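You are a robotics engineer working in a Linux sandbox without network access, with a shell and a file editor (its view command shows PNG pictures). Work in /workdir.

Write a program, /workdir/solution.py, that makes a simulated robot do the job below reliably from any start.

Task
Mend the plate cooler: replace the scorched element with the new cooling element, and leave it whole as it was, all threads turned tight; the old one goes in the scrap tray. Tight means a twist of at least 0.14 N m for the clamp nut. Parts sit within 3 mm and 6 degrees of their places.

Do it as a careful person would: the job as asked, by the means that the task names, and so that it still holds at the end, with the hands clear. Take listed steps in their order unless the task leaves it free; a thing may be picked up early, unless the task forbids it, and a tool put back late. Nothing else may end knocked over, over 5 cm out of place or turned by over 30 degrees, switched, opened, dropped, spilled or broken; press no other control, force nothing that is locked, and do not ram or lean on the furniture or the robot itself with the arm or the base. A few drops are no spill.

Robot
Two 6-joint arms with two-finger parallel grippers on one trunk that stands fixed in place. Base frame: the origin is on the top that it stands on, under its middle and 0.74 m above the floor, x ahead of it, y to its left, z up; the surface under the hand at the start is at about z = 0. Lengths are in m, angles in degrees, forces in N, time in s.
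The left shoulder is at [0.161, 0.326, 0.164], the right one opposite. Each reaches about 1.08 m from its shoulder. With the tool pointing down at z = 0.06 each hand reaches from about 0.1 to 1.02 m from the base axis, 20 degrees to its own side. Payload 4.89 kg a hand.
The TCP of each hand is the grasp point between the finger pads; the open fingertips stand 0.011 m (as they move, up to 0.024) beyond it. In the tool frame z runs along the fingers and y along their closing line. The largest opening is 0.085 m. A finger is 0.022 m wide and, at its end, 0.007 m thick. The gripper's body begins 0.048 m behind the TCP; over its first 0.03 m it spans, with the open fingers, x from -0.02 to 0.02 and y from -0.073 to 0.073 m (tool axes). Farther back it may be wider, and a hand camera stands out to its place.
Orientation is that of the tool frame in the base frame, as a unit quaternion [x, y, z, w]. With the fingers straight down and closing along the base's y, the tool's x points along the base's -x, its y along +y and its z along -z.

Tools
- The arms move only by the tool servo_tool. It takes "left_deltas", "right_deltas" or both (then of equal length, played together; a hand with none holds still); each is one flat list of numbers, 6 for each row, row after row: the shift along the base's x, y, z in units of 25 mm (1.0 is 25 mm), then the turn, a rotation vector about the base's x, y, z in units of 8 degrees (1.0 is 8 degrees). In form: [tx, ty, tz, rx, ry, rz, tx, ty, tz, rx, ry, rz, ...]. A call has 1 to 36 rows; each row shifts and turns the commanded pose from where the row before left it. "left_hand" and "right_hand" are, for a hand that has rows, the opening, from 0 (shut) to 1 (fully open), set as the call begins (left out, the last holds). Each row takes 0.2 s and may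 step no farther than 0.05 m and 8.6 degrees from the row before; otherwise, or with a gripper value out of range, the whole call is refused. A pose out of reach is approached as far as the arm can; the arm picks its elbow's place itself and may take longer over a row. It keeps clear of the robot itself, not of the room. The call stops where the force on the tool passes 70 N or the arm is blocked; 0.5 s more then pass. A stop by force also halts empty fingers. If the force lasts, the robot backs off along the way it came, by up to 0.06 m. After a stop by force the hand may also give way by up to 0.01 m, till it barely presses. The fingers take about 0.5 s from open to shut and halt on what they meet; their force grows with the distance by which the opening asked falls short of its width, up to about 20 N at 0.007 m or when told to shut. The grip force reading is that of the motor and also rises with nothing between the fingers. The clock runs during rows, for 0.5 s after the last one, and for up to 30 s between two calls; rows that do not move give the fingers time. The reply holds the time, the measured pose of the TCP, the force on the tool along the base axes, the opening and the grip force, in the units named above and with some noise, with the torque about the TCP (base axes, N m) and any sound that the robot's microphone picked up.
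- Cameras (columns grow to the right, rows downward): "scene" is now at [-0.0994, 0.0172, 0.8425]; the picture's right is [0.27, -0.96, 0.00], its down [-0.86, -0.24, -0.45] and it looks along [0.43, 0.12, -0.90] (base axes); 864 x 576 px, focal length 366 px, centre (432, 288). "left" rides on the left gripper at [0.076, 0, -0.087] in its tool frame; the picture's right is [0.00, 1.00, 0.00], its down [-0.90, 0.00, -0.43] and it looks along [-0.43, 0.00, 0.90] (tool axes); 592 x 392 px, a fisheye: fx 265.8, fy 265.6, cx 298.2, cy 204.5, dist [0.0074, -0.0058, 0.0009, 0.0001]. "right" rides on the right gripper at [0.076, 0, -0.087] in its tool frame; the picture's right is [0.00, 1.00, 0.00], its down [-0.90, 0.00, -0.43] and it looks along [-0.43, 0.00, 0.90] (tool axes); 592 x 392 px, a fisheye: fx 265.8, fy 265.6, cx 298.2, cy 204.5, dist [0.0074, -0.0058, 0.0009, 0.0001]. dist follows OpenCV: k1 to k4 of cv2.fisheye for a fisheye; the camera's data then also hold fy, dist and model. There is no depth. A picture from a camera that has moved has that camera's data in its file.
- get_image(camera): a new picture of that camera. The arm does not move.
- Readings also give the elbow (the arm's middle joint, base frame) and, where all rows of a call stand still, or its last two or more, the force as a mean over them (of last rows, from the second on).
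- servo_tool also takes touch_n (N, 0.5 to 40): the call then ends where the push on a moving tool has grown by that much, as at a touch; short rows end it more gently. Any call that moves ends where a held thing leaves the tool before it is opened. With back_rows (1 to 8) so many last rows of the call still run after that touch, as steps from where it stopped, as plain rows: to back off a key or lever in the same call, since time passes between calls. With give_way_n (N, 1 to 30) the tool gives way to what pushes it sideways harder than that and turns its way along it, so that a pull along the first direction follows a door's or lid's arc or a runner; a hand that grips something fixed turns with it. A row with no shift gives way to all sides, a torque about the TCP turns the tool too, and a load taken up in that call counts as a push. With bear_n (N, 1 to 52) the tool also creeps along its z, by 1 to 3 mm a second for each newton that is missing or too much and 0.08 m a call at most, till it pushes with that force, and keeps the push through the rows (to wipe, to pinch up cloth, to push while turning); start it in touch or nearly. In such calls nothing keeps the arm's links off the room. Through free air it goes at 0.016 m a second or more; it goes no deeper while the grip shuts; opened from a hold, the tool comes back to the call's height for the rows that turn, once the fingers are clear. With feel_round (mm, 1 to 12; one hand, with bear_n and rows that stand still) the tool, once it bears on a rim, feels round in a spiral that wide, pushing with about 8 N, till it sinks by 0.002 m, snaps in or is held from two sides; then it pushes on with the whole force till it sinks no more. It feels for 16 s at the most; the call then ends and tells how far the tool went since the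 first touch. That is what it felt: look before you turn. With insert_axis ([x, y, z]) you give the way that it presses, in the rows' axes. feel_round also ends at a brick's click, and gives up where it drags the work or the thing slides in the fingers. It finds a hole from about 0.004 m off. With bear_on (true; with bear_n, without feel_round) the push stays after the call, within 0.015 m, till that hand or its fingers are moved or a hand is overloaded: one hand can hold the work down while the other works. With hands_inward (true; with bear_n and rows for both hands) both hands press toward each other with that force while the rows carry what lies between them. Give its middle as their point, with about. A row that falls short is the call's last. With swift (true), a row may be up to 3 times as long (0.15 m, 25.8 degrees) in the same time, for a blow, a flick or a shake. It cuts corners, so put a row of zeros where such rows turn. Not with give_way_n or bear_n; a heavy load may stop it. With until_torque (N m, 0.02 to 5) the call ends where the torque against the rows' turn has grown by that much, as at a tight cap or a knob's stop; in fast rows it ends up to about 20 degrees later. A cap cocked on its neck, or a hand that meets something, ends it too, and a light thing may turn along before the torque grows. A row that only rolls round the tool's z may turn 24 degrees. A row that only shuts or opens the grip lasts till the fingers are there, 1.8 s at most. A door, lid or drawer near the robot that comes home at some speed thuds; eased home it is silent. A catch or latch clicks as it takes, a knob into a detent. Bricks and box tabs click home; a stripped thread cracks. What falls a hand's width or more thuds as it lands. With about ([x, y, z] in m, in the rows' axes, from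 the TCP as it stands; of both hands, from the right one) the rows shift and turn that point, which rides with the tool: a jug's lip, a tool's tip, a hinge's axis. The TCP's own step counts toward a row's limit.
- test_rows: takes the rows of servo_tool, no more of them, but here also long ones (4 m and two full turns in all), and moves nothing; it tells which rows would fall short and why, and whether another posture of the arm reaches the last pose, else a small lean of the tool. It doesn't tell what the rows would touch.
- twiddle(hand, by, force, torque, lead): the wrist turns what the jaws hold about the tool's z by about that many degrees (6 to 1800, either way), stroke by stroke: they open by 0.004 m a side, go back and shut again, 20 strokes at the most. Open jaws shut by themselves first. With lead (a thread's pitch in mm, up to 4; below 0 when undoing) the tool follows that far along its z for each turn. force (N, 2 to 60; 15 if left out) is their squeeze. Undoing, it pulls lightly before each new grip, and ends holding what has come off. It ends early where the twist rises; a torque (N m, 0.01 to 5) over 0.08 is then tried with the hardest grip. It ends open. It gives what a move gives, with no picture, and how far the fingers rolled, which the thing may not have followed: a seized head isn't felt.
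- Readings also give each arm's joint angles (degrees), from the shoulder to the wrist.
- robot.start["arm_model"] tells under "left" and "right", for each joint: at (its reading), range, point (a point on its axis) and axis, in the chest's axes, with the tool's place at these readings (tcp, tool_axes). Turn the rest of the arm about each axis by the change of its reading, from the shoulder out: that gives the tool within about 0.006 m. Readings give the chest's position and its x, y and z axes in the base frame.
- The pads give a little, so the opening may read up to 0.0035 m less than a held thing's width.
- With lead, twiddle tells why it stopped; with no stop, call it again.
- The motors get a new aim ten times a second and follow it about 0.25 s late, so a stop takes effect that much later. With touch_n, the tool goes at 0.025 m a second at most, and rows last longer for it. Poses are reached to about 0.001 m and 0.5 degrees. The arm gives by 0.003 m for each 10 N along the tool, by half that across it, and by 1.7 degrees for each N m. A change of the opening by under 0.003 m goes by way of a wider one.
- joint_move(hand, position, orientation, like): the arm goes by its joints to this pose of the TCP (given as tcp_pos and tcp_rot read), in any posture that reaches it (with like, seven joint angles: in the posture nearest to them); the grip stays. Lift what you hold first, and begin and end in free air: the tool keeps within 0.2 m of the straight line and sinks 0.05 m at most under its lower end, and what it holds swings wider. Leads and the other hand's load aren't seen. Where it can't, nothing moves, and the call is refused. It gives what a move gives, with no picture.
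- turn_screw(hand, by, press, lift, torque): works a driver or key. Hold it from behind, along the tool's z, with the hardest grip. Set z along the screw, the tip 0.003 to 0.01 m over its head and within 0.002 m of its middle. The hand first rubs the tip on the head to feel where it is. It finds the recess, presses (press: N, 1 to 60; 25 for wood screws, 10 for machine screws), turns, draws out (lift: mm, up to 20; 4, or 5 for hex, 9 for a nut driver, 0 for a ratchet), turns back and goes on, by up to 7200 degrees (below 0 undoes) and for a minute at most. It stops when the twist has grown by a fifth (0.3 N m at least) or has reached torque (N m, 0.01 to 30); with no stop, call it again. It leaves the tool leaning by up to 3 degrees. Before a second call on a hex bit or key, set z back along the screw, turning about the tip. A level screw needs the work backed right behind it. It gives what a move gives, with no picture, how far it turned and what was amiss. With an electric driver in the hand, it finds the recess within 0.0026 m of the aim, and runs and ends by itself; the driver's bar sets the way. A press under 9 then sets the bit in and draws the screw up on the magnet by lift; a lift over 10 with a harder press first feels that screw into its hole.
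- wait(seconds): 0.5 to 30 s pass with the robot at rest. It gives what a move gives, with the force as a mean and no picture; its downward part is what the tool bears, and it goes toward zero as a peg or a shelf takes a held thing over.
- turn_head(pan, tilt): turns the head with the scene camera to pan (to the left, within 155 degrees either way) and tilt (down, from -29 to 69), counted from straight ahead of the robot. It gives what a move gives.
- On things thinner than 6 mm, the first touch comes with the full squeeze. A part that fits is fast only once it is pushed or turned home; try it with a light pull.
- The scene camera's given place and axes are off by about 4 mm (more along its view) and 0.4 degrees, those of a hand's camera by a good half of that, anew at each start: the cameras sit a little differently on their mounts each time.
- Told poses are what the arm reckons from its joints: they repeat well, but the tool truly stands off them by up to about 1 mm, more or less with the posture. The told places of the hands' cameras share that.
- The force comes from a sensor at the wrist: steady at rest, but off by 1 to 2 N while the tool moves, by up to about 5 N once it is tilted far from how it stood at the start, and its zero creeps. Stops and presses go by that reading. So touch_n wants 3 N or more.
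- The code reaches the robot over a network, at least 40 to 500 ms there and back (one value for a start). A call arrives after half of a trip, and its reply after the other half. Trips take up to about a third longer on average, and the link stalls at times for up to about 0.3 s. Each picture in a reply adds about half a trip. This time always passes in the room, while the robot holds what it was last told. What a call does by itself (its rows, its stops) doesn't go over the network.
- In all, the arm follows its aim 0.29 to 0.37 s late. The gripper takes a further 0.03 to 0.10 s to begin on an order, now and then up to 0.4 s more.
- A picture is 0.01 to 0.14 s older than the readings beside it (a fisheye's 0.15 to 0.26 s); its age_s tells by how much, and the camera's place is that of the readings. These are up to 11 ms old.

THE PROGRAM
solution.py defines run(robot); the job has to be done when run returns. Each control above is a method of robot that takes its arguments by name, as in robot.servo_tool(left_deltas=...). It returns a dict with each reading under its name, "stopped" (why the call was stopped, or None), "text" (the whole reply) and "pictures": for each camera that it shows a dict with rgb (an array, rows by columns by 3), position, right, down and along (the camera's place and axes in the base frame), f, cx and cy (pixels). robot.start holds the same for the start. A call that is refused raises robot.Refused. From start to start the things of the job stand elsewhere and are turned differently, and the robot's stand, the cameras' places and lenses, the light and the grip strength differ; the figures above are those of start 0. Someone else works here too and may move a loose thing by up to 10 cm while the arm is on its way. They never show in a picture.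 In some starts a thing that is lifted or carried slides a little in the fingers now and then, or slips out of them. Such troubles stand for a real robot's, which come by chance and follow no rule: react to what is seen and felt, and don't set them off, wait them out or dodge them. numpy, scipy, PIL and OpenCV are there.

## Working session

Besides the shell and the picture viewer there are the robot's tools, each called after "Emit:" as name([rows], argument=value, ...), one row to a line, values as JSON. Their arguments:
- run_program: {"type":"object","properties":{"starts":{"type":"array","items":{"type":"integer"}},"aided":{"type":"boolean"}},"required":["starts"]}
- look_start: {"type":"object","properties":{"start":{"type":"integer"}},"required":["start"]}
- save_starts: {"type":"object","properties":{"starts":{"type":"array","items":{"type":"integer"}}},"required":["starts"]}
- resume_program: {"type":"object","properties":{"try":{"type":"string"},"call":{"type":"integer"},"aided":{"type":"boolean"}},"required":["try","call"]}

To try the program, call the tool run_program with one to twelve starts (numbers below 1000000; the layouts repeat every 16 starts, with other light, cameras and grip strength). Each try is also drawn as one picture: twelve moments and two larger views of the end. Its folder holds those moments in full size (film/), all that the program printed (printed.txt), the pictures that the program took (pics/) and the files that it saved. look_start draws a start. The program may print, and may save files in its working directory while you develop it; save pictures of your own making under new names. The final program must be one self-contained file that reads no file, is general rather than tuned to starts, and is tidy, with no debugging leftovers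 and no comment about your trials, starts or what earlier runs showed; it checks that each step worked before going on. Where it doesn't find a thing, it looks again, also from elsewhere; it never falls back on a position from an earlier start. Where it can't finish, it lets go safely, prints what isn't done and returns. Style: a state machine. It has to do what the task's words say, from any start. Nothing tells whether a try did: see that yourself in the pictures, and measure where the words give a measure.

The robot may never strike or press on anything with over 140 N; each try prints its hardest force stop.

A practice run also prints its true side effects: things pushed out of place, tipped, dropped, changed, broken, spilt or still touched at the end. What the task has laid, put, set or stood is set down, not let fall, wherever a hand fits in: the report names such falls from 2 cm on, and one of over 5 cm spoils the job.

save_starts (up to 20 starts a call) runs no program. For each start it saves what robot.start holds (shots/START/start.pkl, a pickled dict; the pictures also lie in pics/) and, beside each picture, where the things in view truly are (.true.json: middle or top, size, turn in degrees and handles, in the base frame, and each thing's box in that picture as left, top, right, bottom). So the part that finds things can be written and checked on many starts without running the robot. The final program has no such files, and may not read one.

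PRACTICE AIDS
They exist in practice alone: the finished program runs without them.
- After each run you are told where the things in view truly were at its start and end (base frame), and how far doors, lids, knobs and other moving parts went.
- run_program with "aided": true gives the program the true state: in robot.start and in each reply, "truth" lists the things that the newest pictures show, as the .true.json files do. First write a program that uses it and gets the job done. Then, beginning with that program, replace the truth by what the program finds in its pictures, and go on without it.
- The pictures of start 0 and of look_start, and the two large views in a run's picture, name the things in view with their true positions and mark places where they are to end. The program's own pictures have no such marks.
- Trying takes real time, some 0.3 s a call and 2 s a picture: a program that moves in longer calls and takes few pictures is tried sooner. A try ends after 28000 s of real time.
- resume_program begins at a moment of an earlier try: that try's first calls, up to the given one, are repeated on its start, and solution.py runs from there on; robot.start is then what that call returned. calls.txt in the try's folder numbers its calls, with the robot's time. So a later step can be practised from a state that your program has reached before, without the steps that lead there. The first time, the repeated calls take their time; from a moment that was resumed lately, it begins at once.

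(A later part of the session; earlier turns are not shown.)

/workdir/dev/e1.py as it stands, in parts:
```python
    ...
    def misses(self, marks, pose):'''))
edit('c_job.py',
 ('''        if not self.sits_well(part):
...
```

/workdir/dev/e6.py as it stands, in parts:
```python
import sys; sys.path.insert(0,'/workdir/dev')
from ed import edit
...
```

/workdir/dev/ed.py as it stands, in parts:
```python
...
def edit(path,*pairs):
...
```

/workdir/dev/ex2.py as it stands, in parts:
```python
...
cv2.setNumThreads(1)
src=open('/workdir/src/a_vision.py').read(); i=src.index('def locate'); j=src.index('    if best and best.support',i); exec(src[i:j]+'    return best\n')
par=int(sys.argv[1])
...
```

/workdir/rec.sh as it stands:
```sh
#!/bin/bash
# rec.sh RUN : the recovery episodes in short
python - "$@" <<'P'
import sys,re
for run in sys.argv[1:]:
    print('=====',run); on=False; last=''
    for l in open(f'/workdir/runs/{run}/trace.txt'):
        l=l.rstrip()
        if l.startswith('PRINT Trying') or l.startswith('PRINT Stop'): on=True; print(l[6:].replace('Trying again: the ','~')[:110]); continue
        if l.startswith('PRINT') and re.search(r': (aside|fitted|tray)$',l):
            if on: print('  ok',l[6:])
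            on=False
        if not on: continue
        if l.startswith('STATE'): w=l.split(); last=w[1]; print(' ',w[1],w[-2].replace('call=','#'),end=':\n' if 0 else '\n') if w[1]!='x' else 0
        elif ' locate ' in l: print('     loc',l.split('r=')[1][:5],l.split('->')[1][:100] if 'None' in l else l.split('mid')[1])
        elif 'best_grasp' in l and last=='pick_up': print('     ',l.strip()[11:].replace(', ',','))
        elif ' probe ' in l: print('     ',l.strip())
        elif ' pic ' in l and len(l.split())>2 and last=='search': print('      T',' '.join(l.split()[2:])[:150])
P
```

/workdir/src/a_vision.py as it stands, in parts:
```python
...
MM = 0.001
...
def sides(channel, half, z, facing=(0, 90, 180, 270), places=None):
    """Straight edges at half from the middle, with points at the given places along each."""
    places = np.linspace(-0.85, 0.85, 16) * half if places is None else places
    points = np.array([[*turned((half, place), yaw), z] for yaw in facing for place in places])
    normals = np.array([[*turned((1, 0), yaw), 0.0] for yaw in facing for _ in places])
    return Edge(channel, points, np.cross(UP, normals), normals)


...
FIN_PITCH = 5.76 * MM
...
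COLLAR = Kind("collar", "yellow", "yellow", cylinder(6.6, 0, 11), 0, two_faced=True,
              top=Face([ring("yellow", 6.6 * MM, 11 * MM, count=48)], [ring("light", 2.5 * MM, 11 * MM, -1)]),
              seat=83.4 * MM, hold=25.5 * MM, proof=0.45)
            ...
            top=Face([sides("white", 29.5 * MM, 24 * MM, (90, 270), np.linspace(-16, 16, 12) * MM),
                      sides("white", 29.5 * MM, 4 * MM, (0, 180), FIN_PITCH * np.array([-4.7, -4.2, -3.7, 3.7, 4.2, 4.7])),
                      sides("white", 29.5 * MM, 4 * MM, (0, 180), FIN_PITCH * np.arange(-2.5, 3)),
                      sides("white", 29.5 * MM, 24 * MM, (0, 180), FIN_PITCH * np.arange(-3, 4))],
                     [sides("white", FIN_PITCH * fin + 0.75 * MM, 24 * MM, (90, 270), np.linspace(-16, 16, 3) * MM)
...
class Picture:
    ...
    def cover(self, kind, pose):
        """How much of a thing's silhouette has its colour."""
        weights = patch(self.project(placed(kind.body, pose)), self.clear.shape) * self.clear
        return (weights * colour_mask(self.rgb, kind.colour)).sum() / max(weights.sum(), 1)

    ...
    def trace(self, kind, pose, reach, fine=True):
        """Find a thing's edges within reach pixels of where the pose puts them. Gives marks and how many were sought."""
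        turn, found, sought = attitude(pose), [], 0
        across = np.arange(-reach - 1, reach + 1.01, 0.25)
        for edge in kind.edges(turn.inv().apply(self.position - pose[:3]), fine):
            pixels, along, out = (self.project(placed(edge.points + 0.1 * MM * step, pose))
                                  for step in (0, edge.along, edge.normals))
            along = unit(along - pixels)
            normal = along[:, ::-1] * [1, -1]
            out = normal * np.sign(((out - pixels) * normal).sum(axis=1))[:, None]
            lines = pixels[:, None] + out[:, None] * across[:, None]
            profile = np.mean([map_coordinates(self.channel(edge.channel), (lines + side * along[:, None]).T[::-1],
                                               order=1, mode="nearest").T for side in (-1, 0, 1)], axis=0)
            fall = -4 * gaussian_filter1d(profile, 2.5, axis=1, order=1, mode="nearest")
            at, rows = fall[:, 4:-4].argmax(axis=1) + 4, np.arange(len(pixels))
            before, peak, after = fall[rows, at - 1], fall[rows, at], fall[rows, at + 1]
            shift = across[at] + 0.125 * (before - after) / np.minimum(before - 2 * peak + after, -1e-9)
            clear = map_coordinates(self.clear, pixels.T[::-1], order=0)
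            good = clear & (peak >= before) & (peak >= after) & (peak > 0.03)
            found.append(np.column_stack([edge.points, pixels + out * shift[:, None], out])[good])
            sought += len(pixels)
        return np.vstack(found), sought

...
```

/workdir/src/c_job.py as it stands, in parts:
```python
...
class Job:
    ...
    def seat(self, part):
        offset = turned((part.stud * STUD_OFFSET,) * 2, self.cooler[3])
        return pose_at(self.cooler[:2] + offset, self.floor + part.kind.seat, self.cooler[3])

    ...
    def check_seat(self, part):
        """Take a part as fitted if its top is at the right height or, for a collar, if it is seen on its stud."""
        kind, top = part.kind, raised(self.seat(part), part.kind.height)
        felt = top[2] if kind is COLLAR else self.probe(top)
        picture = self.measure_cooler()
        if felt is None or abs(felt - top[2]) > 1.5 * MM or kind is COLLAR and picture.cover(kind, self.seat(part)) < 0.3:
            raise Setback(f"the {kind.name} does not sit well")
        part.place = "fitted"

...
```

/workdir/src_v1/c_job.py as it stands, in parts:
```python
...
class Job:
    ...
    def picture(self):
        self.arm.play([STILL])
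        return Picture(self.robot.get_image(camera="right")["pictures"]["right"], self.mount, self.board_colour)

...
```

```bash
cd /workdir; python - <<'P'
import sys; sys.path.insert(0,'/workdir/dev')
from ed import edit
edit('a_vision.py',('''                      sides("white", 29.5 * MM, 4 * MM, (0, 180), FIN_PITCH * np.array([-4.7, -4.2, -3.7, 3.7, 4.2, 4.7])),
                      sides("white", 29.5 * MM, 4 * MM, (0, 180), FIN_PITCH * np.arange(-2.5, 3)),
''','''                      sides("white", 29.5 * MM, 4 * MM, (0, 180), FIN_PITCH * np.r_[-4.7, -4.2, -3.7, 3.7, 4.2, 4.7]),
                      sides("white", 29.5 * MM, 4 * MM, (0, 180), FIN_PITCH * np.arange(-2.5, 3)),
'''),('''"""Find a thing's edges within reach pixels of where the pose puts them. Gives marks and how many were sought."""''',
'''"""Marks on a thing's edges within reach pixels of where the pose puts them, and how many were sought."""'''))
edit('c_job.py',('''        if felt is None or abs(felt - top[2]) > 1.5 * MM or kind is COLLAR and picture.cover(kind, self.seat(part)) < 0.3:
''','''        seen = kind is not COLLAR or picture.cover(kind, self.seat(part)) >= 0.3
        if felt is None or abs(felt - top[2]) > 1.5 * MM or not seen:
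'''))
P
awk 'length>120{print FILENAME": "FNR": "length}' src/a_vision.py src/b_arm.py src/c_job.py; cp -r src src_v2b; ./drops.sh 3
```

```text
1669 solution.py
```

Emit:
run_program(starts=[124,125,126,127,128,129,130,131,132,133,134,135], aided=true)

```text
start 124: the program ran to its end; ended at 1302 s after 728 calls; force stops 0; side effects: none; picture: runs/019_start124/film.png
truly, at the start (base frame, m): cooling element middle [0.265, 0.36, 0.022], turned -90.0 degrees; heat sink middle [0.3, 0.17, 0.053], turned -90.0 degrees; square fan middle [0.3, 0.17, 0.075], turned -90.0 degrees; filter guard middle [0.3, 0.17, 0.09], turned -90.0 degrees; stud collar middle [0.325, 0.195, 0.1], turned -90.0 degrees; stud collar middle [0.275, 0.145, 0.1], turned -90.0 degrees; clamp nut middle [0.325, 0.195, 0.113], turned -90.0 degrees; clamp nut middle [0.275, 0.145, 0.113], turned -90.0 degrees; scrap tray top [0.27, -0.05, 0.015], turned 90.0 degrees; scrap tray middle [0.27, -0.05, 0.02], turned -90.0 degrees; cold plate middle [0.3, 0.17, 0.062], turned -90.0 degrees; cooler leaflet middle [0.615, 0.17, 0.133], turned -90.0 degrees; beige project board middle [0.34, 0.17, 0.01], turned -90.0 degrees; grey work sock middle [0.391, 0.701, 0.003], its own corners (two of the hem, then the upper outer ends) [[0.575, 0.649, 0.006], [0.391, 0.79, 0.001], [0.189, 0.693, 0.002], [0.227, 0.622, 0.005]], the middle of its top edge [0.413, 0.689, 0.002], 100% lying open
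truly, at the end (base frame, m): cooling element middle [0.3, 0.17, 0.039], turned -90.0 degrees; heat sink middle [0.3, 0.17, 0.054], turned -89.0 degrees; square fan middle [0.3, 0.17, 0.075], turned -89.0 degrees; filter guard middle [0.3, 0.17, 0.09], turned 0.0 degrees; stud collar middle [0.324, 0.195, 0.1], turned -67.0 degrees; stud collar middle [0.274, 0.144, 0.1], turned -9.0 degrees; clamp nut middle [0.325, 0.195, 0.113], turned -55.0 degrees; clamp nut middle [0.276, 0.145, 0.113], turned 14.0 degrees; scorched element middle [0.271, -0.049, 0.017], turned -90.0 degrees; scrap tray top [0.27, -0.05, 0.015], turned 90.0 degrees; scrap tray middle [0.27, -0.05, 0.02], turned -90.0 degrees; cold plate middle [0.3, 0.17, 0.062], turned -90.0 degrees; beige project board middle [0.34, 0.17, 0.01], turned -90.0 degrees; orange t-shirt middle [0.363, -0.357, 0.048], its own corners (two of the hem, then the upper outer ends) [[0.354, -0.263, 0.007], [0.382, -0.368, 0.006], [0.233, -0.277, 0.016], [0.422, -0.288, 0.005]], the middle of its top edge [0.33, -0.468, 0.009], 12% lying open; cooler leaflet middle [0.615, 0.17, 0.133], turned -90.0 degrees
[207] drop collar down
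[210] ~collar has slipped out of the fingers.
[241] drop guard down
[244] ~guard has slipped out of the fingers.
[387] ~fan has slid in the fingers.
[446] drop guard carry
[449] ~guard has slipped out of the fingers.
[727] The cooler is mended.
end t=1302 calls=728 real=1609

start 125: the program ran to its end; ended at 1342 s after 801 calls; force stops 0; side effects: pc burnt was dropped, not set down; picture: runs/019_start125/film.png
truly, at the start (base frame, m): cooling element middle [0.265, 0.36, 0.022], turned -90.0 degrees; heat sink middle [0.3, 0.17, 0.053], turned -90.0 degrees; square fan middle [0.3, 0.17, 0.075], turned -90.0 degrees; filter guard middle [0.3, 0.17, 0.09], turned -90.0 degrees; stud collar middle [0.325, 0.195, 0.1], turned -90.0 degrees; stud collar middle [0.275, 0.145, 0.1], turned -90.0 degrees; clamp nut middle [0.325, 0.195, 0.113], turned -90.0 degrees; clamp nut middle [0.275, 0.145, 0.113], turned -90.0 degrees; scrap tray top [0.27, -0.05, 0.015], turned 90.0 degrees; cooler leaflet middle [0.615, 0.17, 0.133], turned -90.0 degrees; grey work sock middle [0.39, 0.701, 0.003], its own corners (two of the hem, then the upper outer ends) [[0.575, 0.649, 0.006], [0.391, 0.79, 0.001], [0.189, 0.693, 0.002], [0.227, 0.622, 0.005]], the middle of its top edge [0.413, 0.689, 0.002], 100% lying open; beige project board middle [0.34, 0.17, 0.01], turned -90.0 degrees; grey work sock middle [0.39, 0.826, 0.003], its own corners (two of the hem, then the upper outer ends) [[0.575, 0.774, 0.006], [0.391, 0.915, 0.001], [0.189, 0.818, 0.002], [0.227, 0.747, 0.005]], the middle of its top edge [0.413, 0.814, 0.002], 100% lying open; scrap tray middle [0.27, -0.05, 0.02], turned -90.0 degrees; cold plate middle [0.3, 0.17, 0.062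], turned -90.0 degrees
truly, at the end (base frame, m): cooling element middle [0.299, 0.17, 0.039], turned -90.0 degrees; heat sink middle [0.299, 0.17, 0.054], turned -89.0 degrees; square fan middle [0.3, 0.17, 0.075], turned -90.0 degrees; filter guard middle [0.299, 0.17, 0.09], turned 0.0 degrees; stud collar middle [0.324, 0.195, 0.1], turned -60.0 degrees; stud collar middle [0.274, 0.145, 0.1], turned -22.0 degrees; clamp nut middle [0.324, 0.195, 0.113], turned -42.0 degrees; clamp nut middle [0.275, 0.145, 0.113], turned 29.0 degrees; scorched element middle [0.271, -0.05, 0.017], turned -90.0 degrees; scrap tray top [0.27, -0.05, 0.015], turned 90.0 degrees; scrap tray middle [0.27, -0.05, 0.02], turned -90.0 degrees; cold plate middle [0.3, 0.17, 0.062], turned -89.0 degrees; beige project board middle [0.34, 0.17, 0.01], turned -90.0 degrees; orange t-shirt middle [0.363, -0.357, 0.048], its own corners (two of the hem, then the upper outer ends) [[0.354, -0.263, 0.007], [0.382, -0.367, 0.006], [0.233, -0.277, 0.016], [0.422, -0.287, 0.005]], the middle of its top edge [0.33, -0.467, 0.009], 12% lying open; cooler leaflet middle [0.615, 0.17, 0.133], turned -90.0 degrees
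[227] drop guard down
[230] ~guard has slipped out of the fingers.
[256] drop fan up
[259] ~fan has slipped out of the fingers.
[330] drop scorched element carry
[333] ~scorched element has slipped out of the fingers.
[406] ~scorched element has slipped out of the fingers.
[538] ~guard has slipped out of the fingers.
[717] ~fingers did not meet the clamp nut.
[800] The cooler is mended.
end t=1342 calls=801 real=1631

start 126: the program ran to its end; ended at 1555 s after 800 calls; force stops 0; side effects: none; picture: runs/019_start126/film.png
truly, at the start (base frame, m): cooling element middle [0.265, 0.36, 0.022], turned -90.0 degrees; heat sink middle [0.3, 0.17, 0.053], turned -90.0 degrees; square fan middle [0.3, 0.17, 0.075], turned -90.0 degrees; filter guard middle [0.3, 0.17, 0.09], turned -90.0 degrees; stud collar middle [0.325, 0.195, 0.1], turned -90.0 degrees; stud collar middle [0.275, 0.145, 0.1], turned -90.0 degrees; clamp nut middle [0.325, 0.195, 0.113], turned -90.0 degrees; clamp nut middle [0.275, 0.145, 0.113], turned -90.0 degrees; scrap tray top [0.27, -0.05, 0.015], turned 90.0 degrees; cooler leaflet middle [0.615, 0.17, 0.133], turned -90.0 degrees; grey work sock middle [0.391, 0.701, 0.003], its own corners (two of the hem, then the upper outer ends) [[0.575, 0.649, 0.006], [0.391, 0.79, 0.001], [0.189, 0.693, 0.002], [0.227, 0.622, 0.005]], the middle of its top edge [0.413, 0.689, 0.002], 100% lying open; scrap tray middle [0.27, -0.05, 0.02], turned -90.0 degrees; beige project board middle [0.34, 0.17, 0.01], turned -90.0 degrees; cold plate middle [0.3, 0.17, 0.062], turned -90.0 degrees
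truly, at the end (base frame, m): cooling element middle [0.3, 0.17, 0.039], turned -90.0 degrees; heat sink middle [0.3, 0.169, 0.054], turned -90.0 degrees; square fan middle [0.301, 0.169, 0.075], turned -90.0 degrees; filter guard middle [0.3, 0.169, 0.09], turned -90.0 degrees; stud collar middle [0.325, 0.194, 0.1], turned -49.0 degrees; stud collar middle [0.275, 0.144, 0.1], turned -21.0 degrees; clamp nut middle [0.325, 0.195, 0.113], turned -53.0 degrees; clamp nut middle [0.275, 0.145, 0.113], turned 15.0 degrees; scorched element middle [0.27, -0.051, 0.017], turned -91.0 degrees; scrap tray top [0.27, -0.05, 0.015], turned 90.0 degrees; scrap tray middle [0.27, -0.05, 0.02], turned -90.0 degrees; cold plate middle [0.3, 0.17, 0.062], turned -90.0 degrees; beige project board middle [0.34, 0.17, 0.01], turned -90.0 degrees; orange t-shirt middle [0.363, -0.357, 0.048], its own corners (two of the hem, then the upper outer ends) [[0.354, -0.263, 0.007], [0.382, -0.368, 0.006], [0.233, -0.277, 0.016], [0.422, -0.288, 0.005]], the middle of its top edge [0.33, -0.468, 0.009], 12% lying open; cooler leaflet middle [0.615, 0.17, 0.133], turned -90.0 degrees
[257] drop heat sink carry
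[260] ~heat sink has slipped out of the fingers.
[280] ~fingers met something on their way round the heat sink.
[319] ~fingers did not meet the heat sink.
[505] drop fan up
[508] ~fan has slipped out of the fingers.
[566] drop guard down
[569] ~guard has slipped out of the fingers.
[799] The cooler is mended.
end t=1555 calls=800 real=1859

start 127: the program ran to its end; ended at 1617 s after 799 calls; force stops 0; side effects: none; picture: runs/019_start127/film.png
truly, at the start (base frame, m): cooling element middle [0.265, 0.36, 0.022], turned -90.0 degrees; heat sink middle [0.3, 0.17, 0.053], turned -90.0 degrees; square fan middle [0.3, 0.17, 0.075], turned -90.0 degrees; filter guard middle [0.3, 0.17, 0.09], turned -90.0 degrees; stud collar middle [0.325, 0.195, 0.1], turned -90.0 degrees; stud collar middle [0.275, 0.145, 0.1], turned -90.0 degrees; clamp nut middle [0.325, 0.195, 0.113], turned -90.0 degrees; clamp nut middle [0.275, 0.145, 0.113], turned -90.0 degrees; scrap tray top [0.27, -0.05, 0.015], turned 90.0 degrees; cold plate middle [0.3, 0.17, 0.062], turned -90.0 degrees; cooler leaflet middle [0.615, 0.17, 0.133], turned -90.0 degrees; beige project board middle [0.34, 0.17, 0.01], turned -90.0 degrees; scrap tray middle [0.27, -0.05, 0.02], turned -90.0 degrees; grey work sock middle [0.391, 0.701, 0.003], its own corners (two of the hem, then the upper outer ends) [[0.575, 0.649, 0.006], [0.391, 0.79, 0.001], [0.189, 0.693, 0.002], [0.227, 0.622, 0.005]], the middle of its top edge [0.413, 0.689, 0.002], 100% lying open
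truly, at the end (base frame, m): cooling element middle [0.3, 0.17, 0.039], turned 89.0 degrees; heat sink middle [0.299, 0.171, 0.054], turned -91.0 degrees; square fan middle [0.299, 0.17, 0.075], turned -90.0 degrees; filter guard middle [0.3, 0.17, 0.09], turned -91.0 degrees; stud collar middle [0.326, 0.195, 0.1], turned -58.0 degrees; stud collar middle [0.274, 0.145, 0.1], turned -23.0 degrees; clamp nut middle [0.325, 0.195, 0.113], turned -152.0 degrees; clamp nut middle [0.275, 0.145, 0.113], turned 17.0 degrees; scorched element middle [0.27, -0.049, 0.017], turned -90.0 degrees; scrap tray top [0.27, -0.05, 0.015], turned 90.0 degrees; scrap tray middle [0.27, -0.05, 0.02], turned -90.0 degrees; cold plate middle [0.3, 0.17, 0.062], turned -91.0 degrees; beige project board middle [0.34, 0.17, 0.01], turned -90.0 degrees; orange t-shirt middle [0.362, -0.357, 0.047], its own corners (two of the hem, then the upper outer ends) [[0.354, -0.263, 0.008], [0.382, -0.368, 0.006], [0.233, -0.277, 0.016], [0.422, -0.288, 0.005]], the middle of its top edge [0.33, -0.468, 0.009], 12% lying open; cooler leaflet middle [0.615, 0.17, 0.133], turned -90.0 degrees
[304] ~new element has slipped out of the fingers.
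[386] ~fan has slid in the fingers.
[389] drop fan down
[392] ~fan has slipped out of the fingers.
[424] ~fan has slid in the fingers.
[537] drop collar down
[540] ~collar has slipped out of the fingers.
[615] drop clamp nut carry
[618] ~clamp nut has slipped out of the fingers.
[798] The cooler is mended.
end t=1617 calls=799 real=1832

start 128: the program ran to its end; ended at 1273 s after 773 calls; force stops 0; side effects: none; picture: runs/019_start128/film.png
truly, at the start (base frame, m): cooling element middle [0.265, 0.36, 0.022], turned -90.0 degrees; heat sink middle [0.3, 0.17, 0.053], turned -90.0 degrees; square fan middle [0.3, 0.17, 0.075], turned -90.0 degrees; filter guard middle [0.3, 0.17, 0.09], turned -90.0 degrees; stud collar middle [0.325, 0.195, 0.1], turned -90.0 degrees; stud collar middle [0.275, 0.145, 0.1], turned -90.0 degrees; clamp nut middle [0.325, 0.195, 0.113], turned -90.0 degrees; clamp nut middle [0.275, 0.145, 0.113], turned -90.0 degrees; scrap tray top [0.27, -0.05, 0.015], turned 90.0 degrees; cold plate middle [0.3, 0.17, 0.062], turned -90.0 degrees; grey work sock middle [0.391, 0.701, 0.003], its own corners (two of the hem, then the upper outer ends) [[0.575, 0.649, 0.006], [0.391, 0.79, 0.001], [0.189, 0.693, 0.002], [0.227, 0.622, 0.005]], the middle of its top edge [0.413, 0.689, 0.002], 100% lying open; scrap tray middle [0.27, -0.05, 0.02], turned -90.0 degrees; beige project board middle [0.34, 0.17, 0.01], turned -90.0 degrees; cooler leaflet middle [0.614, 0.18, 0.133], turned -90.0 degrees; grey work sock middle [0.391, 0.826, 0.003], its own corners (two of the hem, then the upper outer ends) [[0.575, 0.774, 0.006], [0.391, 0.915, 0.001], [0.189, 0.818, 0.002], [0.227, 0.747, 0.005]], the middle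 of its top edge [0.413, 0.814, 0.002], 100% lying open
truly, at the end (base frame, m): cooling element middle [0.3, 0.17, 0.039], turned -90.0 degrees; heat sink middle [0.3, 0.17, 0.054], turned -90.0 degrees; square fan middle [0.3, 0.17, 0.075], turned -90.0 degrees; filter guard middle [0.3, 0.17, 0.09], turned -90.0 degrees; stud collar middle [0.325, 0.194, 0.1], turned 22.0 degrees; stud collar middle [0.275, 0.144, 0.1], turned -23.0 degrees; clamp nut middle [0.325, 0.195, 0.113], turned -95.0 degrees; clamp nut middle [0.275, 0.144, 0.113], turned -29.0 degrees; scorched element middle [0.27, -0.052, 0.017], turned 0.0 degrees; scrap tray top [0.269, -0.052, 0.015], turned 89.0 degrees; scrap tray middle [0.269, -0.052, 0.02], turned -91.0 degrees; cold plate middle [0.3, 0.169, 0.062], turned -90.0 degrees; beige project board middle [0.34, 0.17, 0.01], turned -90.0 degrees; orange t-shirt middle [0.363, -0.357, 0.048], its own corners (two of the hem, then the upper outer ends) [[0.354, -0.263, 0.007], [0.382, -0.368, 0.006], [0.233, -0.277, 0.016], [0.422, -0.288, 0.005]], the middle of its top edge [0.33, -0.468, 0.009], 12% lying open; cooler leaflet middle [0.614, 0.18, 0.133], turned -90.0 degrees
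[280] drop scorched element carry
[283] ~scorched element has slipped out of the fingers.
[465] drop collar carry
[468] ~collar has slipped out of the fingers.
[550] ~collar does not lie where it did.
[583] drop collar down
[586] ~collar has slipped out of the fingers.
[772] The cooler is mended.
end t=1273 calls=773 real=1560

start 129: the program ran to its end; ended at 1488 s after 826 calls; force stops 0; side effects: none; picture: runs/019_start129/film.png
truly, at the start (base frame, m): cooling element middle [0.265, 0.36, 0.022], turned -90.0 degrees; heat sink middle [0.3, 0.17, 0.053], turned -90.0 degrees; square fan middle [0.3, 0.17, 0.075], turned -90.0 degrees; filter guard middle [0.3, 0.17, 0.09], turned -90.0 degrees; stud collar middle [0.325, 0.195, 0.1], turned -90.0 degrees; stud collar middle [0.275, 0.145, 0.1], turned -90.0 degrees; clamp nut middle [0.325, 0.195, 0.113], turned -90.0 degrees; clamp nut middle [0.275, 0.145, 0.113], turned -90.0 degrees; scrap tray top [0.166, 0.193, 0.013], turned 15.0 degrees; cooler leaflet middle [0.622, 0.192, 0.133], turned -90.0 degrees; beige project board middle [0.34, 0.17, 0.01], turned -90.0 degrees; cold plate middle [0.3, 0.17, 0.062], turned -90.0 degrees; grey work sock middle [0.391, 0.701, 0.003], its own corners (two of the hem, then the upper outer ends) [[0.575, 0.649, 0.006], [0.391, 0.79, 0.001], [0.189, 0.693, 0.002], [0.227, 0.622, 0.005]], the middle of its top edge [0.413, 0.689, 0.002], 100% lying open; scrap tray middle [0.165, 0.193, 0.017], turned -165.0 degrees; grey work sock middle [0.391, 0.826, 0.003], its own corners (two of the hem, then the upper outer ends) [[0.575, 0.774, 0.006], [0.391, 0.915, 0.001], [0.189, 0.818, 0.002], [0.227, 0.747, 0.005]], the middle of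 its top edge [0.413, 0.814, 0.002], 100% lying open
truly, at the end (base frame, m): cooling element middle [0.3, 0.17, 0.039], turned 0.0 degrees; heat sink middle [0.3, 0.17, 0.054], turned -90.0 degrees; square fan middle [0.3, 0.169, 0.075], turned -90.0 degrees; filter guard middle [0.3, 0.17, 0.09], turned -90.0 degrees; stud collar middle [0.325, 0.196, 0.1], turned -51.0 degrees; stud collar middle [0.274, 0.145, 0.1], turned -18.0 degrees; clamp nut middle [0.325, 0.195, 0.113], turned -95.0 degrees; clamp nut middle [0.275, 0.145, 0.113], turned 60.0 degrees; scorched element middle [0.167, 0.193, 0.015], turned -90.0 degrees; scrap tray top [0.166, 0.193, 0.013], turned 15.0 degrees; cold plate middle [0.3, 0.17, 0.062], turned -90.0 degrees; scrap tray middle [0.165, 0.193, 0.017], turned -165.0 degrees; beige project board middle [0.34, 0.17, 0.01], turned -90.0 degrees; cooler leaflet middle [0.622, 0.192, 0.133], turned -90.0 degrees
[118] drop clamp nut carry
[121] ~clamp nut has slipped out of the fingers.
[346] drop new element carry
[349] ~new element has slipped out of the fingers.
[375] ~fingers did not meet the new element.
[462] ~heat sink has slid in the fingers.
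[493] ~fingers did not meet the heat sink.
[546] drop fan up
[549] ~fan has slipped out of the fingers.
[581] ~fan has slid in the fingers.
[825] The cooler is mended.
end t=1488 calls=826 real=1781

start 130: the program ran to its end; ended at 1324 s after 767 calls; force stops 0; side effects: none; picture: runs/019_start130/film.png
truly, at the start (base frame, m): cooling element middle [0.265, 0.36, 0.022], turned -90.0 degrees; heat sink middle [0.3, 0.17, 0.053], turned -90.0 degrees; square fan middle [0.3, 0.17, 0.075], turned -90.0 degrees; filter guard middle [0.3, 0.17, 0.09], turned -90.0 degrees; stud collar middle [0.325, 0.195, 0.1], turned -90.0 degrees; stud collar middle [0.275, 0.145, 0.1], turned -90.0 degrees; clamp nut middle [0.325, 0.195, 0.113], turned -90.0 degrees; clamp nut middle [0.275, 0.145, 0.113], turned -90.0 degrees; scrap tray top [0.27, -0.05, 0.015], turned 90.0 degrees; cooler leaflet middle [0.618, 0.157, 0.133], turned -91.0 degrees; grey work sock middle [0.391, 0.701, 0.003], its own corners (two of the hem, then the upper outer ends) [[0.575, 0.649, 0.006], [0.391, 0.79, 0.001], [0.189, 0.693, 0.002], [0.227, 0.622, 0.005]], the middle of its top edge [0.413, 0.689, 0.002], 100% lying open; beige project board middle [0.34, 0.17, 0.01], turned -90.0 degrees; cold plate middle [0.3, 0.17, 0.062], turned -90.0 degrees; scrap tray middle [0.27, -0.05, 0.02], turned -90.0 degrees; grey work sock middle [0.391, 0.826, 0.003], its own corners (two of the hem, then the upper outer ends) [[0.575, 0.774, 0.006], [0.391, 0.915, 0.001], [0.189, 0.818, 0.002], [0.227, 0.747, 0.005]], the middle of its top edge [0.413, 0.814, 0.002], 100% lying open
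truly, at the end (base frame, m): cooling element middle [0.3, 0.171, 0.039], turned -89.0 degrees; heat sink middle [0.301, 0.171, 0.054], turned -90.0 degrees; square fan middle [0.3, 0.171, 0.075], turned -180.0 degrees; filter guard middle [0.3, 0.17, 0.09], turned -90.0 degrees; stud collar middle [0.325, 0.195, 0.1], turned -60.0 degrees; stud collar middle [0.275, 0.145, 0.1], turned -65.0 degrees; clamp nut middle [0.325, 0.196, 0.113], turned 64.0 degrees; clamp nut middle [0.275, 0.145, 0.113], turned -28.0 degrees; scorched element middle [0.27, -0.049, 0.017], turned 1.0 degrees; scrap tray top [0.27, -0.05, 0.015], turned 90.0 degrees; scrap tray middle [0.27, -0.05, 0.02], turned -90.0 degrees; cold plate middle [0.3, 0.171, 0.062], turned -89.0 degrees; beige project board middle [0.34, 0.171, 0.01], turned -90.0 degrees; orange t-shirt middle [0.363, -0.357, 0.048], its own corners (two of the hem, then the upper outer ends) [[0.354, -0.263, 0.007], [0.382, -0.368, 0.006], [0.233, -0.277, 0.016], [0.422, -0.288, 0.005]], the middle of its top edge [0.33, -0.468, 0.009], 12% lying open; cooler leaflet middle [0.618, 0.157, 0.133], turned -91.0 degrees
[168] drop clamp nut carry
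[171] ~clamp nut has slipped out of the fingers.
[291] drop scorched element carry
[294] ~scorched element has slipped out of the fingers.
[402] ~fingers did not meet the heat sink.
[458] drop fan carry
[461] ~fan has slipped out of the fingers.
[601] ~collar does not lie where it did.
[766] The cooler is mended.
end t=1324 calls=767 real=1659

start 131: the program ran to its end; ended at 1573 s after 790 calls; force stops 0; side effects: none; picture: runs/019_start131/film.png
truly, at the start (base frame, m): cooling element middle [0.265, 0.31, 0.022], turned -90.0 degrees; heat sink middle [0.3, 0.12, 0.053], turned -90.0 degrees; square fan middle [0.3, 0.12, 0.075], turned -90.0 degrees; filter guard middle [0.3, 0.12, 0.09], turned -90.0 degrees; stud collar middle [0.325, 0.145, 0.1], turned -90.0 degrees; clamp nut middle [0.325, 0.145, 0.113], turned -90.0 degrees; clamp nut middle [0.275, 0.095, 0.113], turned -90.0 degrees; scrap tray top [0.27, -0.1, 0.015], turned 90.0 degrees; grey work sock middle [0.39, 0.651, 0.003], its own corners (two of the hem, then the upper outer ends) [[0.575, 0.599, 0.006], [0.391, 0.74, 0.001], [0.189, 0.643, 0.002], [0.227, 0.572, 0.005]], the middle of its top edge [0.413, 0.639, 0.002], 100% lying open; cooler leaflet middle [0.615, 0.12, 0.133], turned -90.0 degrees; grey work sock middle [0.39, 0.776, 0.003], its own corners (two of the hem, then the upper outer ends) [[0.575, 0.724, 0.006], [0.391, 0.865, 0.001], [0.189, 0.768, 0.002], [0.227, 0.697, 0.005]], the middle of its top edge [0.413, 0.764, 0.002], 100% lying open; scrap tray middle [0.27, -0.1, 0.02], turned -90.0 degrees; beige project board middle [0.34, 0.12, 0.01], turned -90.0 degrees; cold plate middle [0.3, 0.12, 0.062], turned -90.0 degrees
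truly, at the end (base frame, m): cooling element middle [0.3, 0.121, 0.039], turned -90.0 degrees; heat sink middle [0.3, 0.12, 0.054], turned -89.0 degrees; square fan middle [0.3, 0.121, 0.075], turned -90.0 degrees; filter guard middle [0.3, 0.121, 0.09], turned -180.0 degrees; stud collar middle [0.325, 0.146, 0.1], turned 129.0 degrees; stud collar middle [0.274, 0.094, 0.1], turned -67.0 degrees; clamp nut middle [0.325, 0.146, 0.113], turned 1.0 degrees; clamp nut middle [0.275, 0.095, 0.113], turned 11.0 degrees; scorched element middle [0.271, -0.099, 0.017], turned -90.0 degrees; scrap tray top [0.27, -0.1, 0.015], turned 90.0 degrees; scrap tray middle [0.27, -0.1, 0.02], turned -90.0 degrees; cold plate middle [0.3, 0.12, 0.062], turned -89.0 degrees; beige project board middle [0.34, 0.12, 0.01], turned -90.0 degrees; orange t-shirt middle [0.363, -0.407, 0.048], its own corners (two of the hem, then the upper outer ends) [[0.354, -0.313, 0.007], [0.382, -0.417, 0.006], [0.233, -0.327, 0.016], [0.422, -0.337, 0.005]], the middle of its top edge [0.33, -0.517, 0.009], 12% lying open; cooler leaflet middle [0.615, 0.12, 0.133], turned -90.0 degrees
[203] drop collar carry
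[206] ~collar has slipped out of the fingers.
[366] drop fan carry
[369] ~fan has slipped out of the fingers.
[438] ~guard has slipped out of the fingers.
[486] ~fingers met something on their way round the guard.
[586] drop clamp nut carry
[589] ~clamp nut has slipped out of the fingers.
[789] The cooler is mended.
end t=1573 calls=790 real=1876

start 132: the program ran to its end; ended at 1189 s after 696 calls; force stops 0; side effects: none; picture: runs/019_start132/film.png
truly, at the start (base frame, m): cooling element middle [0.265, 0.36, 0.022], turned -90.0 degrees; heat sink middle [0.3, 0.17, 0.053], turned -90.0 degrees; square fan middle [0.3, 0.17, 0.075], turned -90.0 degrees; filter guard middle [0.3, 0.17, 0.09], turned -90.0 degrees; stud collar middle [0.325, 0.195, 0.1], turned -90.0 degrees; stud collar middle [0.275, 0.145, 0.1], turned -90.0 degrees; clamp nut middle [0.325, 0.195, 0.113], turned -90.0 degrees; clamp nut middle [0.275, 0.145, 0.113], turned -90.0 degrees; scrap tray top [0.27, -0.05, 0.015], turned 90.0 degrees; cooler leaflet middle [0.613, 0.158, 0.133], turned -90.0 degrees; beige project board middle [0.34, 0.17, 0.01], turned -90.0 degrees; cold plate middle [0.3, 0.17, 0.062], turned -90.0 degrees; grey work sock middle [0.391, 0.701, 0.003], its own corners (two of the hem, then the upper outer ends) [[0.575, 0.649, 0.006], [0.391, 0.79, 0.001], [0.189, 0.693, 0.002], [0.227, 0.622, 0.005]], the middle of its top edge [0.413, 0.689, 0.002], 100% lying open; scrap tray middle [0.27, -0.05, 0.02], turned -90.0 degrees
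truly, at the end (base frame, m): cooling element middle [0.301, 0.17, 0.039], turned -90.0 degrees; heat sink middle [0.301, 0.17, 0.054], turned -90.0 degrees; square fan middle [0.3, 0.17, 0.075], turned -90.0 degrees; filter guard middle [0.3, 0.17, 0.09], turned -90.0 degrees; stud collar middle [0.325, 0.194, 0.1], turned 154.0 degrees; stud collar middle [0.275, 0.144, 0.1], turned -47.0 degrees; clamp nut middle [0.326, 0.195, 0.113], turned -78.0 degrees; clamp nut middle [0.276, 0.145, 0.113], turned 14.0 degrees; scorched element middle [0.27, -0.049, 0.017], turned -90.0 degrees; scrap tray top [0.27, -0.05, 0.015], turned 90.0 degrees; scrap tray middle [0.27, -0.05, 0.02], turned -90.0 degrees; cold plate middle [0.301, 0.17, 0.062], turned -90.0 degrees; beige project board middle [0.34, 0.17, 0.01], turned -90.0 degrees; orange t-shirt middle [0.363, -0.357, 0.048], its own corners (two of the hem, then the upper outer ends) [[0.354, -0.263, 0.007], [0.382, -0.368, 0.006], [0.233, -0.277, 0.016], [0.422, -0.288, 0.005]], the middle of its top edge [0.33, -0.468, 0.009], 12% lying open; cooler leaflet middle [0.613, 0.158, 0.133], turned -90.0 degrees
[262] drop heat sink down
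[265] ~heat sink has slipped out of the fingers.
[392] drop guard carry
[395] ~guard has slipped out of the fingers.
[467] drop collar carry
[470] ~collar has slipped out of the fingers.
[695] The cooler is mended.
end t=1189 calls=696 real=1546

start 133: the program ran to its end; ended at 1360 s after 680 calls; force stops 0; side effects: none; picture: runs/019_start133/film.png
truly, at the start (base frame, m): cooling element middle [0.215, 0.31, 0.022], turned -90.0 degrees; heat sink middle [0.25, 0.12, 0.053], turned -90.0 degrees; square fan middle [0.25, 0.12, 0.075], turned -90.0 degrees; filter guard middle [0.25, 0.12, 0.09], turned -90.0 degrees; stud collar middle [0.275, 0.145, 0.1], turned -90.0 degrees; stud collar middle [0.225, 0.095, 0.1], turned -90.0 degrees; clamp nut middle [0.275, 0.145, 0.113], turned -90.0 degrees; clamp nut middle [0.225, 0.095, 0.113], turned -90.0 degrees; scrap tray top [0.22, -0.1, 0.015], turned 90.0 degrees; orange t-shirt middle [0.333, -0.411, 0.046], its own corners (two of the hem, then the upper outer ends) [[0.326, -0.315, 0.008], [0.352, -0.421, 0.006], [0.202, -0.329, 0.016], [0.395, -0.341, 0.005]], the middle of its top edge [0.296, -0.521, 0.008], 12% lying open; grey work sock middle [0.341, 0.651, 0.003], its own corners (two of the hem, then the upper outer ends) [[0.525, 0.599, 0.006], [0.341, 0.74, 0.001], [0.139, 0.643, 0.002], [0.177, 0.572, 0.005]], the middle of its top edge [0.363, 0.639, 0.002], 100% lying open; washing basket middle [0.308, -0.527, 0.043], turned 178.0 degrees; grey work sock middle [0.341, 0.776, 0.003], its own corners (two of the hem, then the upper outer ends) [[0.525, 0.724, 0.006], [0.341, 0.865, 0.001], [0.139, 0.768, 0.002], [0.177, 0.697, 0.005]], the middle of its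 top edge [0.363, 0.764, 0.002], 100% lying open
truly, at the end (base frame, m): cooling element middle [0.25, 0.119, 0.039], turned -91.0 degrees; heat sink middle [0.25, 0.119, 0.054], turned -90.0 degrees; square fan middle [0.25, 0.119, 0.075], turned -90.0 degrees; filter guard middle [0.25, 0.119, 0.09], turned -90.0 degrees; stud collar middle [0.275, 0.144, 0.1], turned -34.0 degrees; stud collar middle [0.223, 0.094, 0.1], turned 36.0 degrees; clamp nut middle [0.275, 0.144, 0.113], turned -67.0 degrees; clamp nut middle [0.225, 0.095, 0.113], turned 73.0 degrees; scorched element middle [0.22, -0.101, 0.017], turned -90.0 degrees; scrap tray top [0.22, -0.1, 0.015], turned 90.0 degrees; scrap tray middle [0.22, -0.1, 0.02], turned -90.0 degrees; cold plate middle [0.25, 0.12, 0.062], turned -90.0 degrees; beige project board middle [0.29, 0.12, 0.01], turned -90.0 degrees; orange t-shirt middle [0.333, -0.411, 0.046], its own corners (two of the hem, then the upper outer ends) [[0.326, -0.315, 0.008], [0.352, -0.421, 0.006], [0.202, -0.329, 0.016], [0.395, -0.341, 0.005]], the middle of its top edge [0.296, -0.521, 0.008], 12% lying open; cooler leaflet middle [0.565, 0.12, 0.133], turned -90.0 degrees; green wiping cloth middle [0.017, 0.776, 0.02], its own corners [[-0.006, 0.851, 0.01], [-0.076, 0.706, 0.005], [0.106, 0.707, 0.014], [0.085, 0.851, 0.042]], 30% lying open
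[220] drop guard up
[223] ~guard has slipped out of the fingers.
[483] drop clamp nut up
[486] ~clamp nut has slipped out of the fingers.
[570] drop clamp nut carry
[573] ~clamp nut has slipped out of the fingers.
[679] The cooler is mended.
end t=1360 calls=680 real=1576

start 134: the program ran to its end; ended at 805 s after 428 calls; force stops 0; side effects: none; picture: runs/019_start134/film.png
truly, at the start (base frame, m): cooling element middle [0.265, 0.36, 0.022], turned -90.0 degrees; heat sink middle [0.3, 0.17, 0.053], turned -90.0 degrees; square fan middle [0.3, 0.17, 0.075], turned -90.0 degrees; filter guard middle [0.3, 0.17, 0.09], turned -90.0 degrees; stud collar middle [0.325, 0.195, 0.1], turned -90.0 degrees; stud collar middle [0.275, 0.145, 0.1], turned -90.0 degrees; clamp nut middle [0.325, 0.195, 0.113], turned -90.0 degrees; clamp nut middle [0.275, 0.145, 0.113], turned -90.0 degrees; scrap tray top [0.27, -0.05, 0.015], turned 90.0 degrees; cold plate middle [0.3, 0.17, 0.062], turned -90.0 degrees; cooler leaflet middle [0.615, 0.17, 0.133], turned -90.0 degrees; beige project board middle [0.34, 0.17, 0.01], turned -90.0 degrees; scrap tray middle [0.27, -0.05, 0.02], turned -90.0 degrees; grey work sock middle [0.391, 0.701, 0.003], its own corners (two of the hem, then the upper outer ends) [[0.575, 0.649, 0.006], [0.391, 0.79, 0.001], [0.189, 0.693, 0.002], [0.227, 0.622, 0.005]], the middle of its top edge [0.413, 0.689, 0.002], 100% lying open
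truly, at the end (base frame, m): cooling element middle [0.265, 0.36, 0.022], turned -90.0 degrees; heat sink middle [0.362, 0.028, 0.033], turned -101.0 degrees; square fan middle [0.424, 0.296, 0.021], turned -90.0 degrees; filter guard middle [0.423, 0.043, 0.016], turned -90.0 degrees; stud collar middle [0.364, 0.296, 0.017], turned -55.0 degrees; stud collar middle [0.3, 0.044, 0.017], turned -16.0 degrees; clamp nut middle [0.369, 0.05, 0.02], turned 155.0 degrees; clamp nut middle [0.321, 0.296, 0.019], turned 157.0 degrees; scorched element middle [0.301, 0.169, 0.039], turned -90.0 degrees; scrap tray top [0.27, -0.05, 0.015], turned 90.0 degrees; cold plate middle [0.301, 0.169, 0.062], turned -90.0 degrees; beige project board middle [0.34, 0.17, 0.01], turned -90.0 degrees; grey work sock middle [0.391, 0.701, 0.003], its own corners (two of the hem, then the upper outer ends) [[0.575, 0.649, 0.006], [0.391, 0.79, 0.001], [0.189, 0.693, 0.002], [0.227, 0.622, 0.005]], the middle of its top edge [0.413, 0.689, 0.002], 100% lying open; yellow duster middle [0.066, 0.671, 0.02], its own corners [[0.154, 0.72, 0.009], [-0.013, 0.765, 0.006], [-0.025, 0.604, 0.005], [0.156, 0.61, 0.005]], 32% lying open; cooler leaflet middle [0.615, 0.17, 0.133], turned -90.0 degrees
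[258] drop heat sink carry
[261] ~heat sink has slipped out of the fingers.
[281] ~fingers met something on their way round the heat sink.
[427] Stopping: the heat sink lies out of reach.
[427] Not done: take off the heat sink, scrap the scorched element, fit the new element, fit the heat sink, fit the fan, fit the guard, fit the collar, fit the collar, fit the clamp nut, fit the clamp nut, the last check.
end t=805 calls=428 real=1167

start 135: the program ran to its end; ended at 1216 s after 658 calls; force stops 0; side effects: none; picture: runs/019_start135/film.png
truly, at the start (base frame, m): cooling element middle [0.215, 0.31, 0.022], turned -90.0 degrees; heat sink middle [0.25, 0.12, 0.053], turned -90.0 degrees; square fan middle [0.25, 0.12, 0.075], turned -90.0 degrees; filter guard middle [0.25, 0.12, 0.09], turned -90.0 degrees; stud collar middle [0.275, 0.145, 0.1], turned -90.0 degrees; stud collar middle [0.225, 0.095, 0.1], turned -90.0 degrees; clamp nut middle [0.275, 0.145, 0.113], turned -90.0 degrees; clamp nut middle [0.225, 0.095, 0.113], turned -90.0 degrees; scrap tray top [0.22, -0.1, 0.015], turned 90.0 degrees; orange t-shirt middle [0.333, -0.411, 0.046], its own corners (two of the hem, then the upper outer ends) [[0.326, -0.315, 0.008], [0.352, -0.421, 0.006], [0.202, -0.329, 0.016], [0.395, -0.341, 0.005]], the middle of its top edge [0.296, -0.521, 0.008], 12% lying open; grey work sock middle [0.341, 0.651, 0.003], its own corners (two of the hem, then the upper outer ends) [[0.525, 0.599, 0.006], [0.341, 0.74, 0.001], [0.139, 0.643, 0.002], [0.177, 0.572, 0.005]], the middle of its top edge [0.363, 0.639, 0.002], 100% lying open; cooler leaflet middle [0.565, 0.12, 0.133], turned -90.0 degrees; washing basket middle [0.308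, -0.527, 0.043], turned 178.0 degrees; scrap tray middle [0.22, -0.1, 0.02], turned -90.0 degrees
truly, at the end (base frame, m): cooling element middle [0.249, 0.121, 0.039], turned -91.0 degrees; heat sink middle [0.249, 0.121, 0.054], turned -91.0 degrees; square fan middle [0.249, 0.121, 0.075], turned -91.0 degrees; filter guard middle [0.249, 0.121, 0.09], turned -91.0 degrees; stud collar middle [0.275, 0.145, 0.1], turned -49.0 degrees; stud collar middle [0.223, 0.096, 0.1], turned -24.0 degrees; clamp nut middle [0.275, 0.145, 0.113], turned -20.0 degrees; clamp nut middle [0.224, 0.095, 0.113], turned 151.0 degrees; scorched element middle [0.22, -0.099, 0.017], turned -90.0 degrees; scrap tray top [0.22, -0.1, 0.015], turned 90.0 degrees; scrap tray middle [0.22, -0.1, 0.02], turned -90.0 degrees; cold plate middle [0.249, 0.12, 0.062], turned -91.0 degrees; beige project board middle [0.289, 0.12, 0.01], turned -90.0 degrees; orange t-shirt middle [0.333, -0.411, 0.046], its own corners (two of the hem, then the upper outer ends) [[0.326, -0.315, 0.008], [0.352, -0.421, 0.006], [0.202, -0.329, 0.016], [0.395, -0.341, 0.005]], the middle of its top edge [0.296, -0.521, 0.008], 12% lying open; cooler leaflet middle [0.565, 0.12, 0.133], turned -90.0 degrees; green wiping cloth middle [0.017, 0.776, 0.02], its own corners [[-0.006, 0.851, 0.01], [-0.076, 0.706, 0.005], [0.106, 0.707, 0.014], [0.085, 0.851, 0.042]], 30% lying open
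[115] drop clamp nut carry
[118] ~clamp nut has slipped out of the fingers.
[230] drop collar down
[233] ~collar has slipped out of the fingers.
[505] drop clamp nut carry
[508] ~clamp nut has slipped out of the fingers.
[657] The cooler is mended.
end t=1216 calls=658 real=1589
```

```bash
cd /workdir; ./rec.sh 019_start125 019_start134 | cut -c1-170
```

```text
===== 019_start125
~guard has slipped out of the fingers.
  search #230
      T filterguard:[423,296,16],-90.0,0
     loc 0.022  [422.8, 295.6, 15.5] tilt 0
  ok guard: aside
~fan has slipped out of the fingers.
  search #259
      T squarefan:[300,170,76],-90.0,0
     loc 0.022  [299.9, 169.1, 75.4] tilt 3
  pick_up #272
      [299.9,169.1,86.4,0.3,0.0,0.0] pitch 0->0 snug True cost 0.0
  lay_aside #278
  search #282
      T squarefan:[390,-37,21],-90.0,0
     loc 0.022  [390.0, -37.7, 21.0] tilt 1
  ok fan: aside
~scorched element has slipped out of the fingers.
  search #333
      T scorchedelement:[311,110,24],-90.0,32
     loc 0.022  None
     loc 0.022  [311.1, 109.7, 23.3] tilt 32
  pick_up #361
      [311.0,100.5,44.6,-89.9,12.5,-0.2] pitch -20->-20 snug False cost 12.9
  lay_aside #369
  search #373
      T scorchedelement:[285,-172,13],-90.0,0
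     loc 0.022  [284.2, -172.0, 13.1] tilt 1
  pick_up #389
      [284.2,-172.0,34.1,-0.1,0.0,-0.0] pitch 0->0 snug True cost 0.0
  scrap #400
~scorched element has slipped out of the fingers.
  search #406
      T scorchedelement:[278,-48,17],-95.0,0
     loc 0.022  [277.8, -48.4, 17.0] tilt 1
  pick_up #421
      [277.8,-48.4,37.5,-4.8,0.0,0.0] pitch 0->0 snug True cost 0.0
      probe 0.1
  scrap #436
  ok scorched element: tray
~guard has slipped out of the fingers.
  search #538
      T filterguard:[308,253,20],-90.0,9
     loc 0.022  [307.6, 252.4, 19.9] tilt 9
  pick_up #554
      [307.6,252.8,38.5,-90.1,11.3,-0.1] pitch 20->20 snug False cost 11.6
  lay_aside #562
  search #566
      T heatsink:[300,170,54],-90.0,0 filterguard:[388,-36,16],1.0,0 coldplate:[300,170,62],-90.0,0
     loc 0.022  [388.1, -36.6, 15.7] tilt 0
  pick_up #582
      [388.1,-36.6,31.6,0.6,0.0,0.0] pitch 0->0 snug True cost 0.0
  fit_on #593
      probe -0.2
  ok guard: fitted
~fingers did not meet the clamp nut.
  search #717
      T clampnut:[401,244,19],147.0,0
     loc 0.022  [400.8, 243.6, 17.7] tilt 0
  pick_up #733
      [400.8,243.6,37.1,0.0,0.0,0.0] pitch 0->0 snug True cost 0.0
  start_nut #744
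  run_down #754
      probe -0.1
  ok clamp nut: fitted
===== 019_start134
~heat sink has slipped out of the fingers.
  search #261
      T heatsink:[362,28,33],-101.0,21 clampnut:[369,50,20],155.0,20 scorchedelement:[301,169,39],-90.0,0
     loc 0.022  [337.3, 153.1, 47.4] tilt 94
  pick_up #277
      [344.4,154.8,56.4,-0.2,-11.1,-4.5] pitch 0->0 snug False cost 69.8
~fingers met something on their way round the heat sink.
  search #281
     loc 0.022  None
      probe None
     loc 0.022  None
     loc 0.022  None
     loc 0.022  None
     loc 0.05   None
     loc 0.022  None
     loc 0.022  None
     loc 0.022  None
     loc 0.022  None
     loc 0.022  None
     loc 0.022  [241.5, 662.8, 13.7] tilt 175
  pick_up #427
      [240.7,663.0,22.2,206.7,-1.1,-4.9] pitch 0->0 snug False cost inf
Stopping: the heat sink lies out of reach.
  give_up #427
  withdraw #427
```

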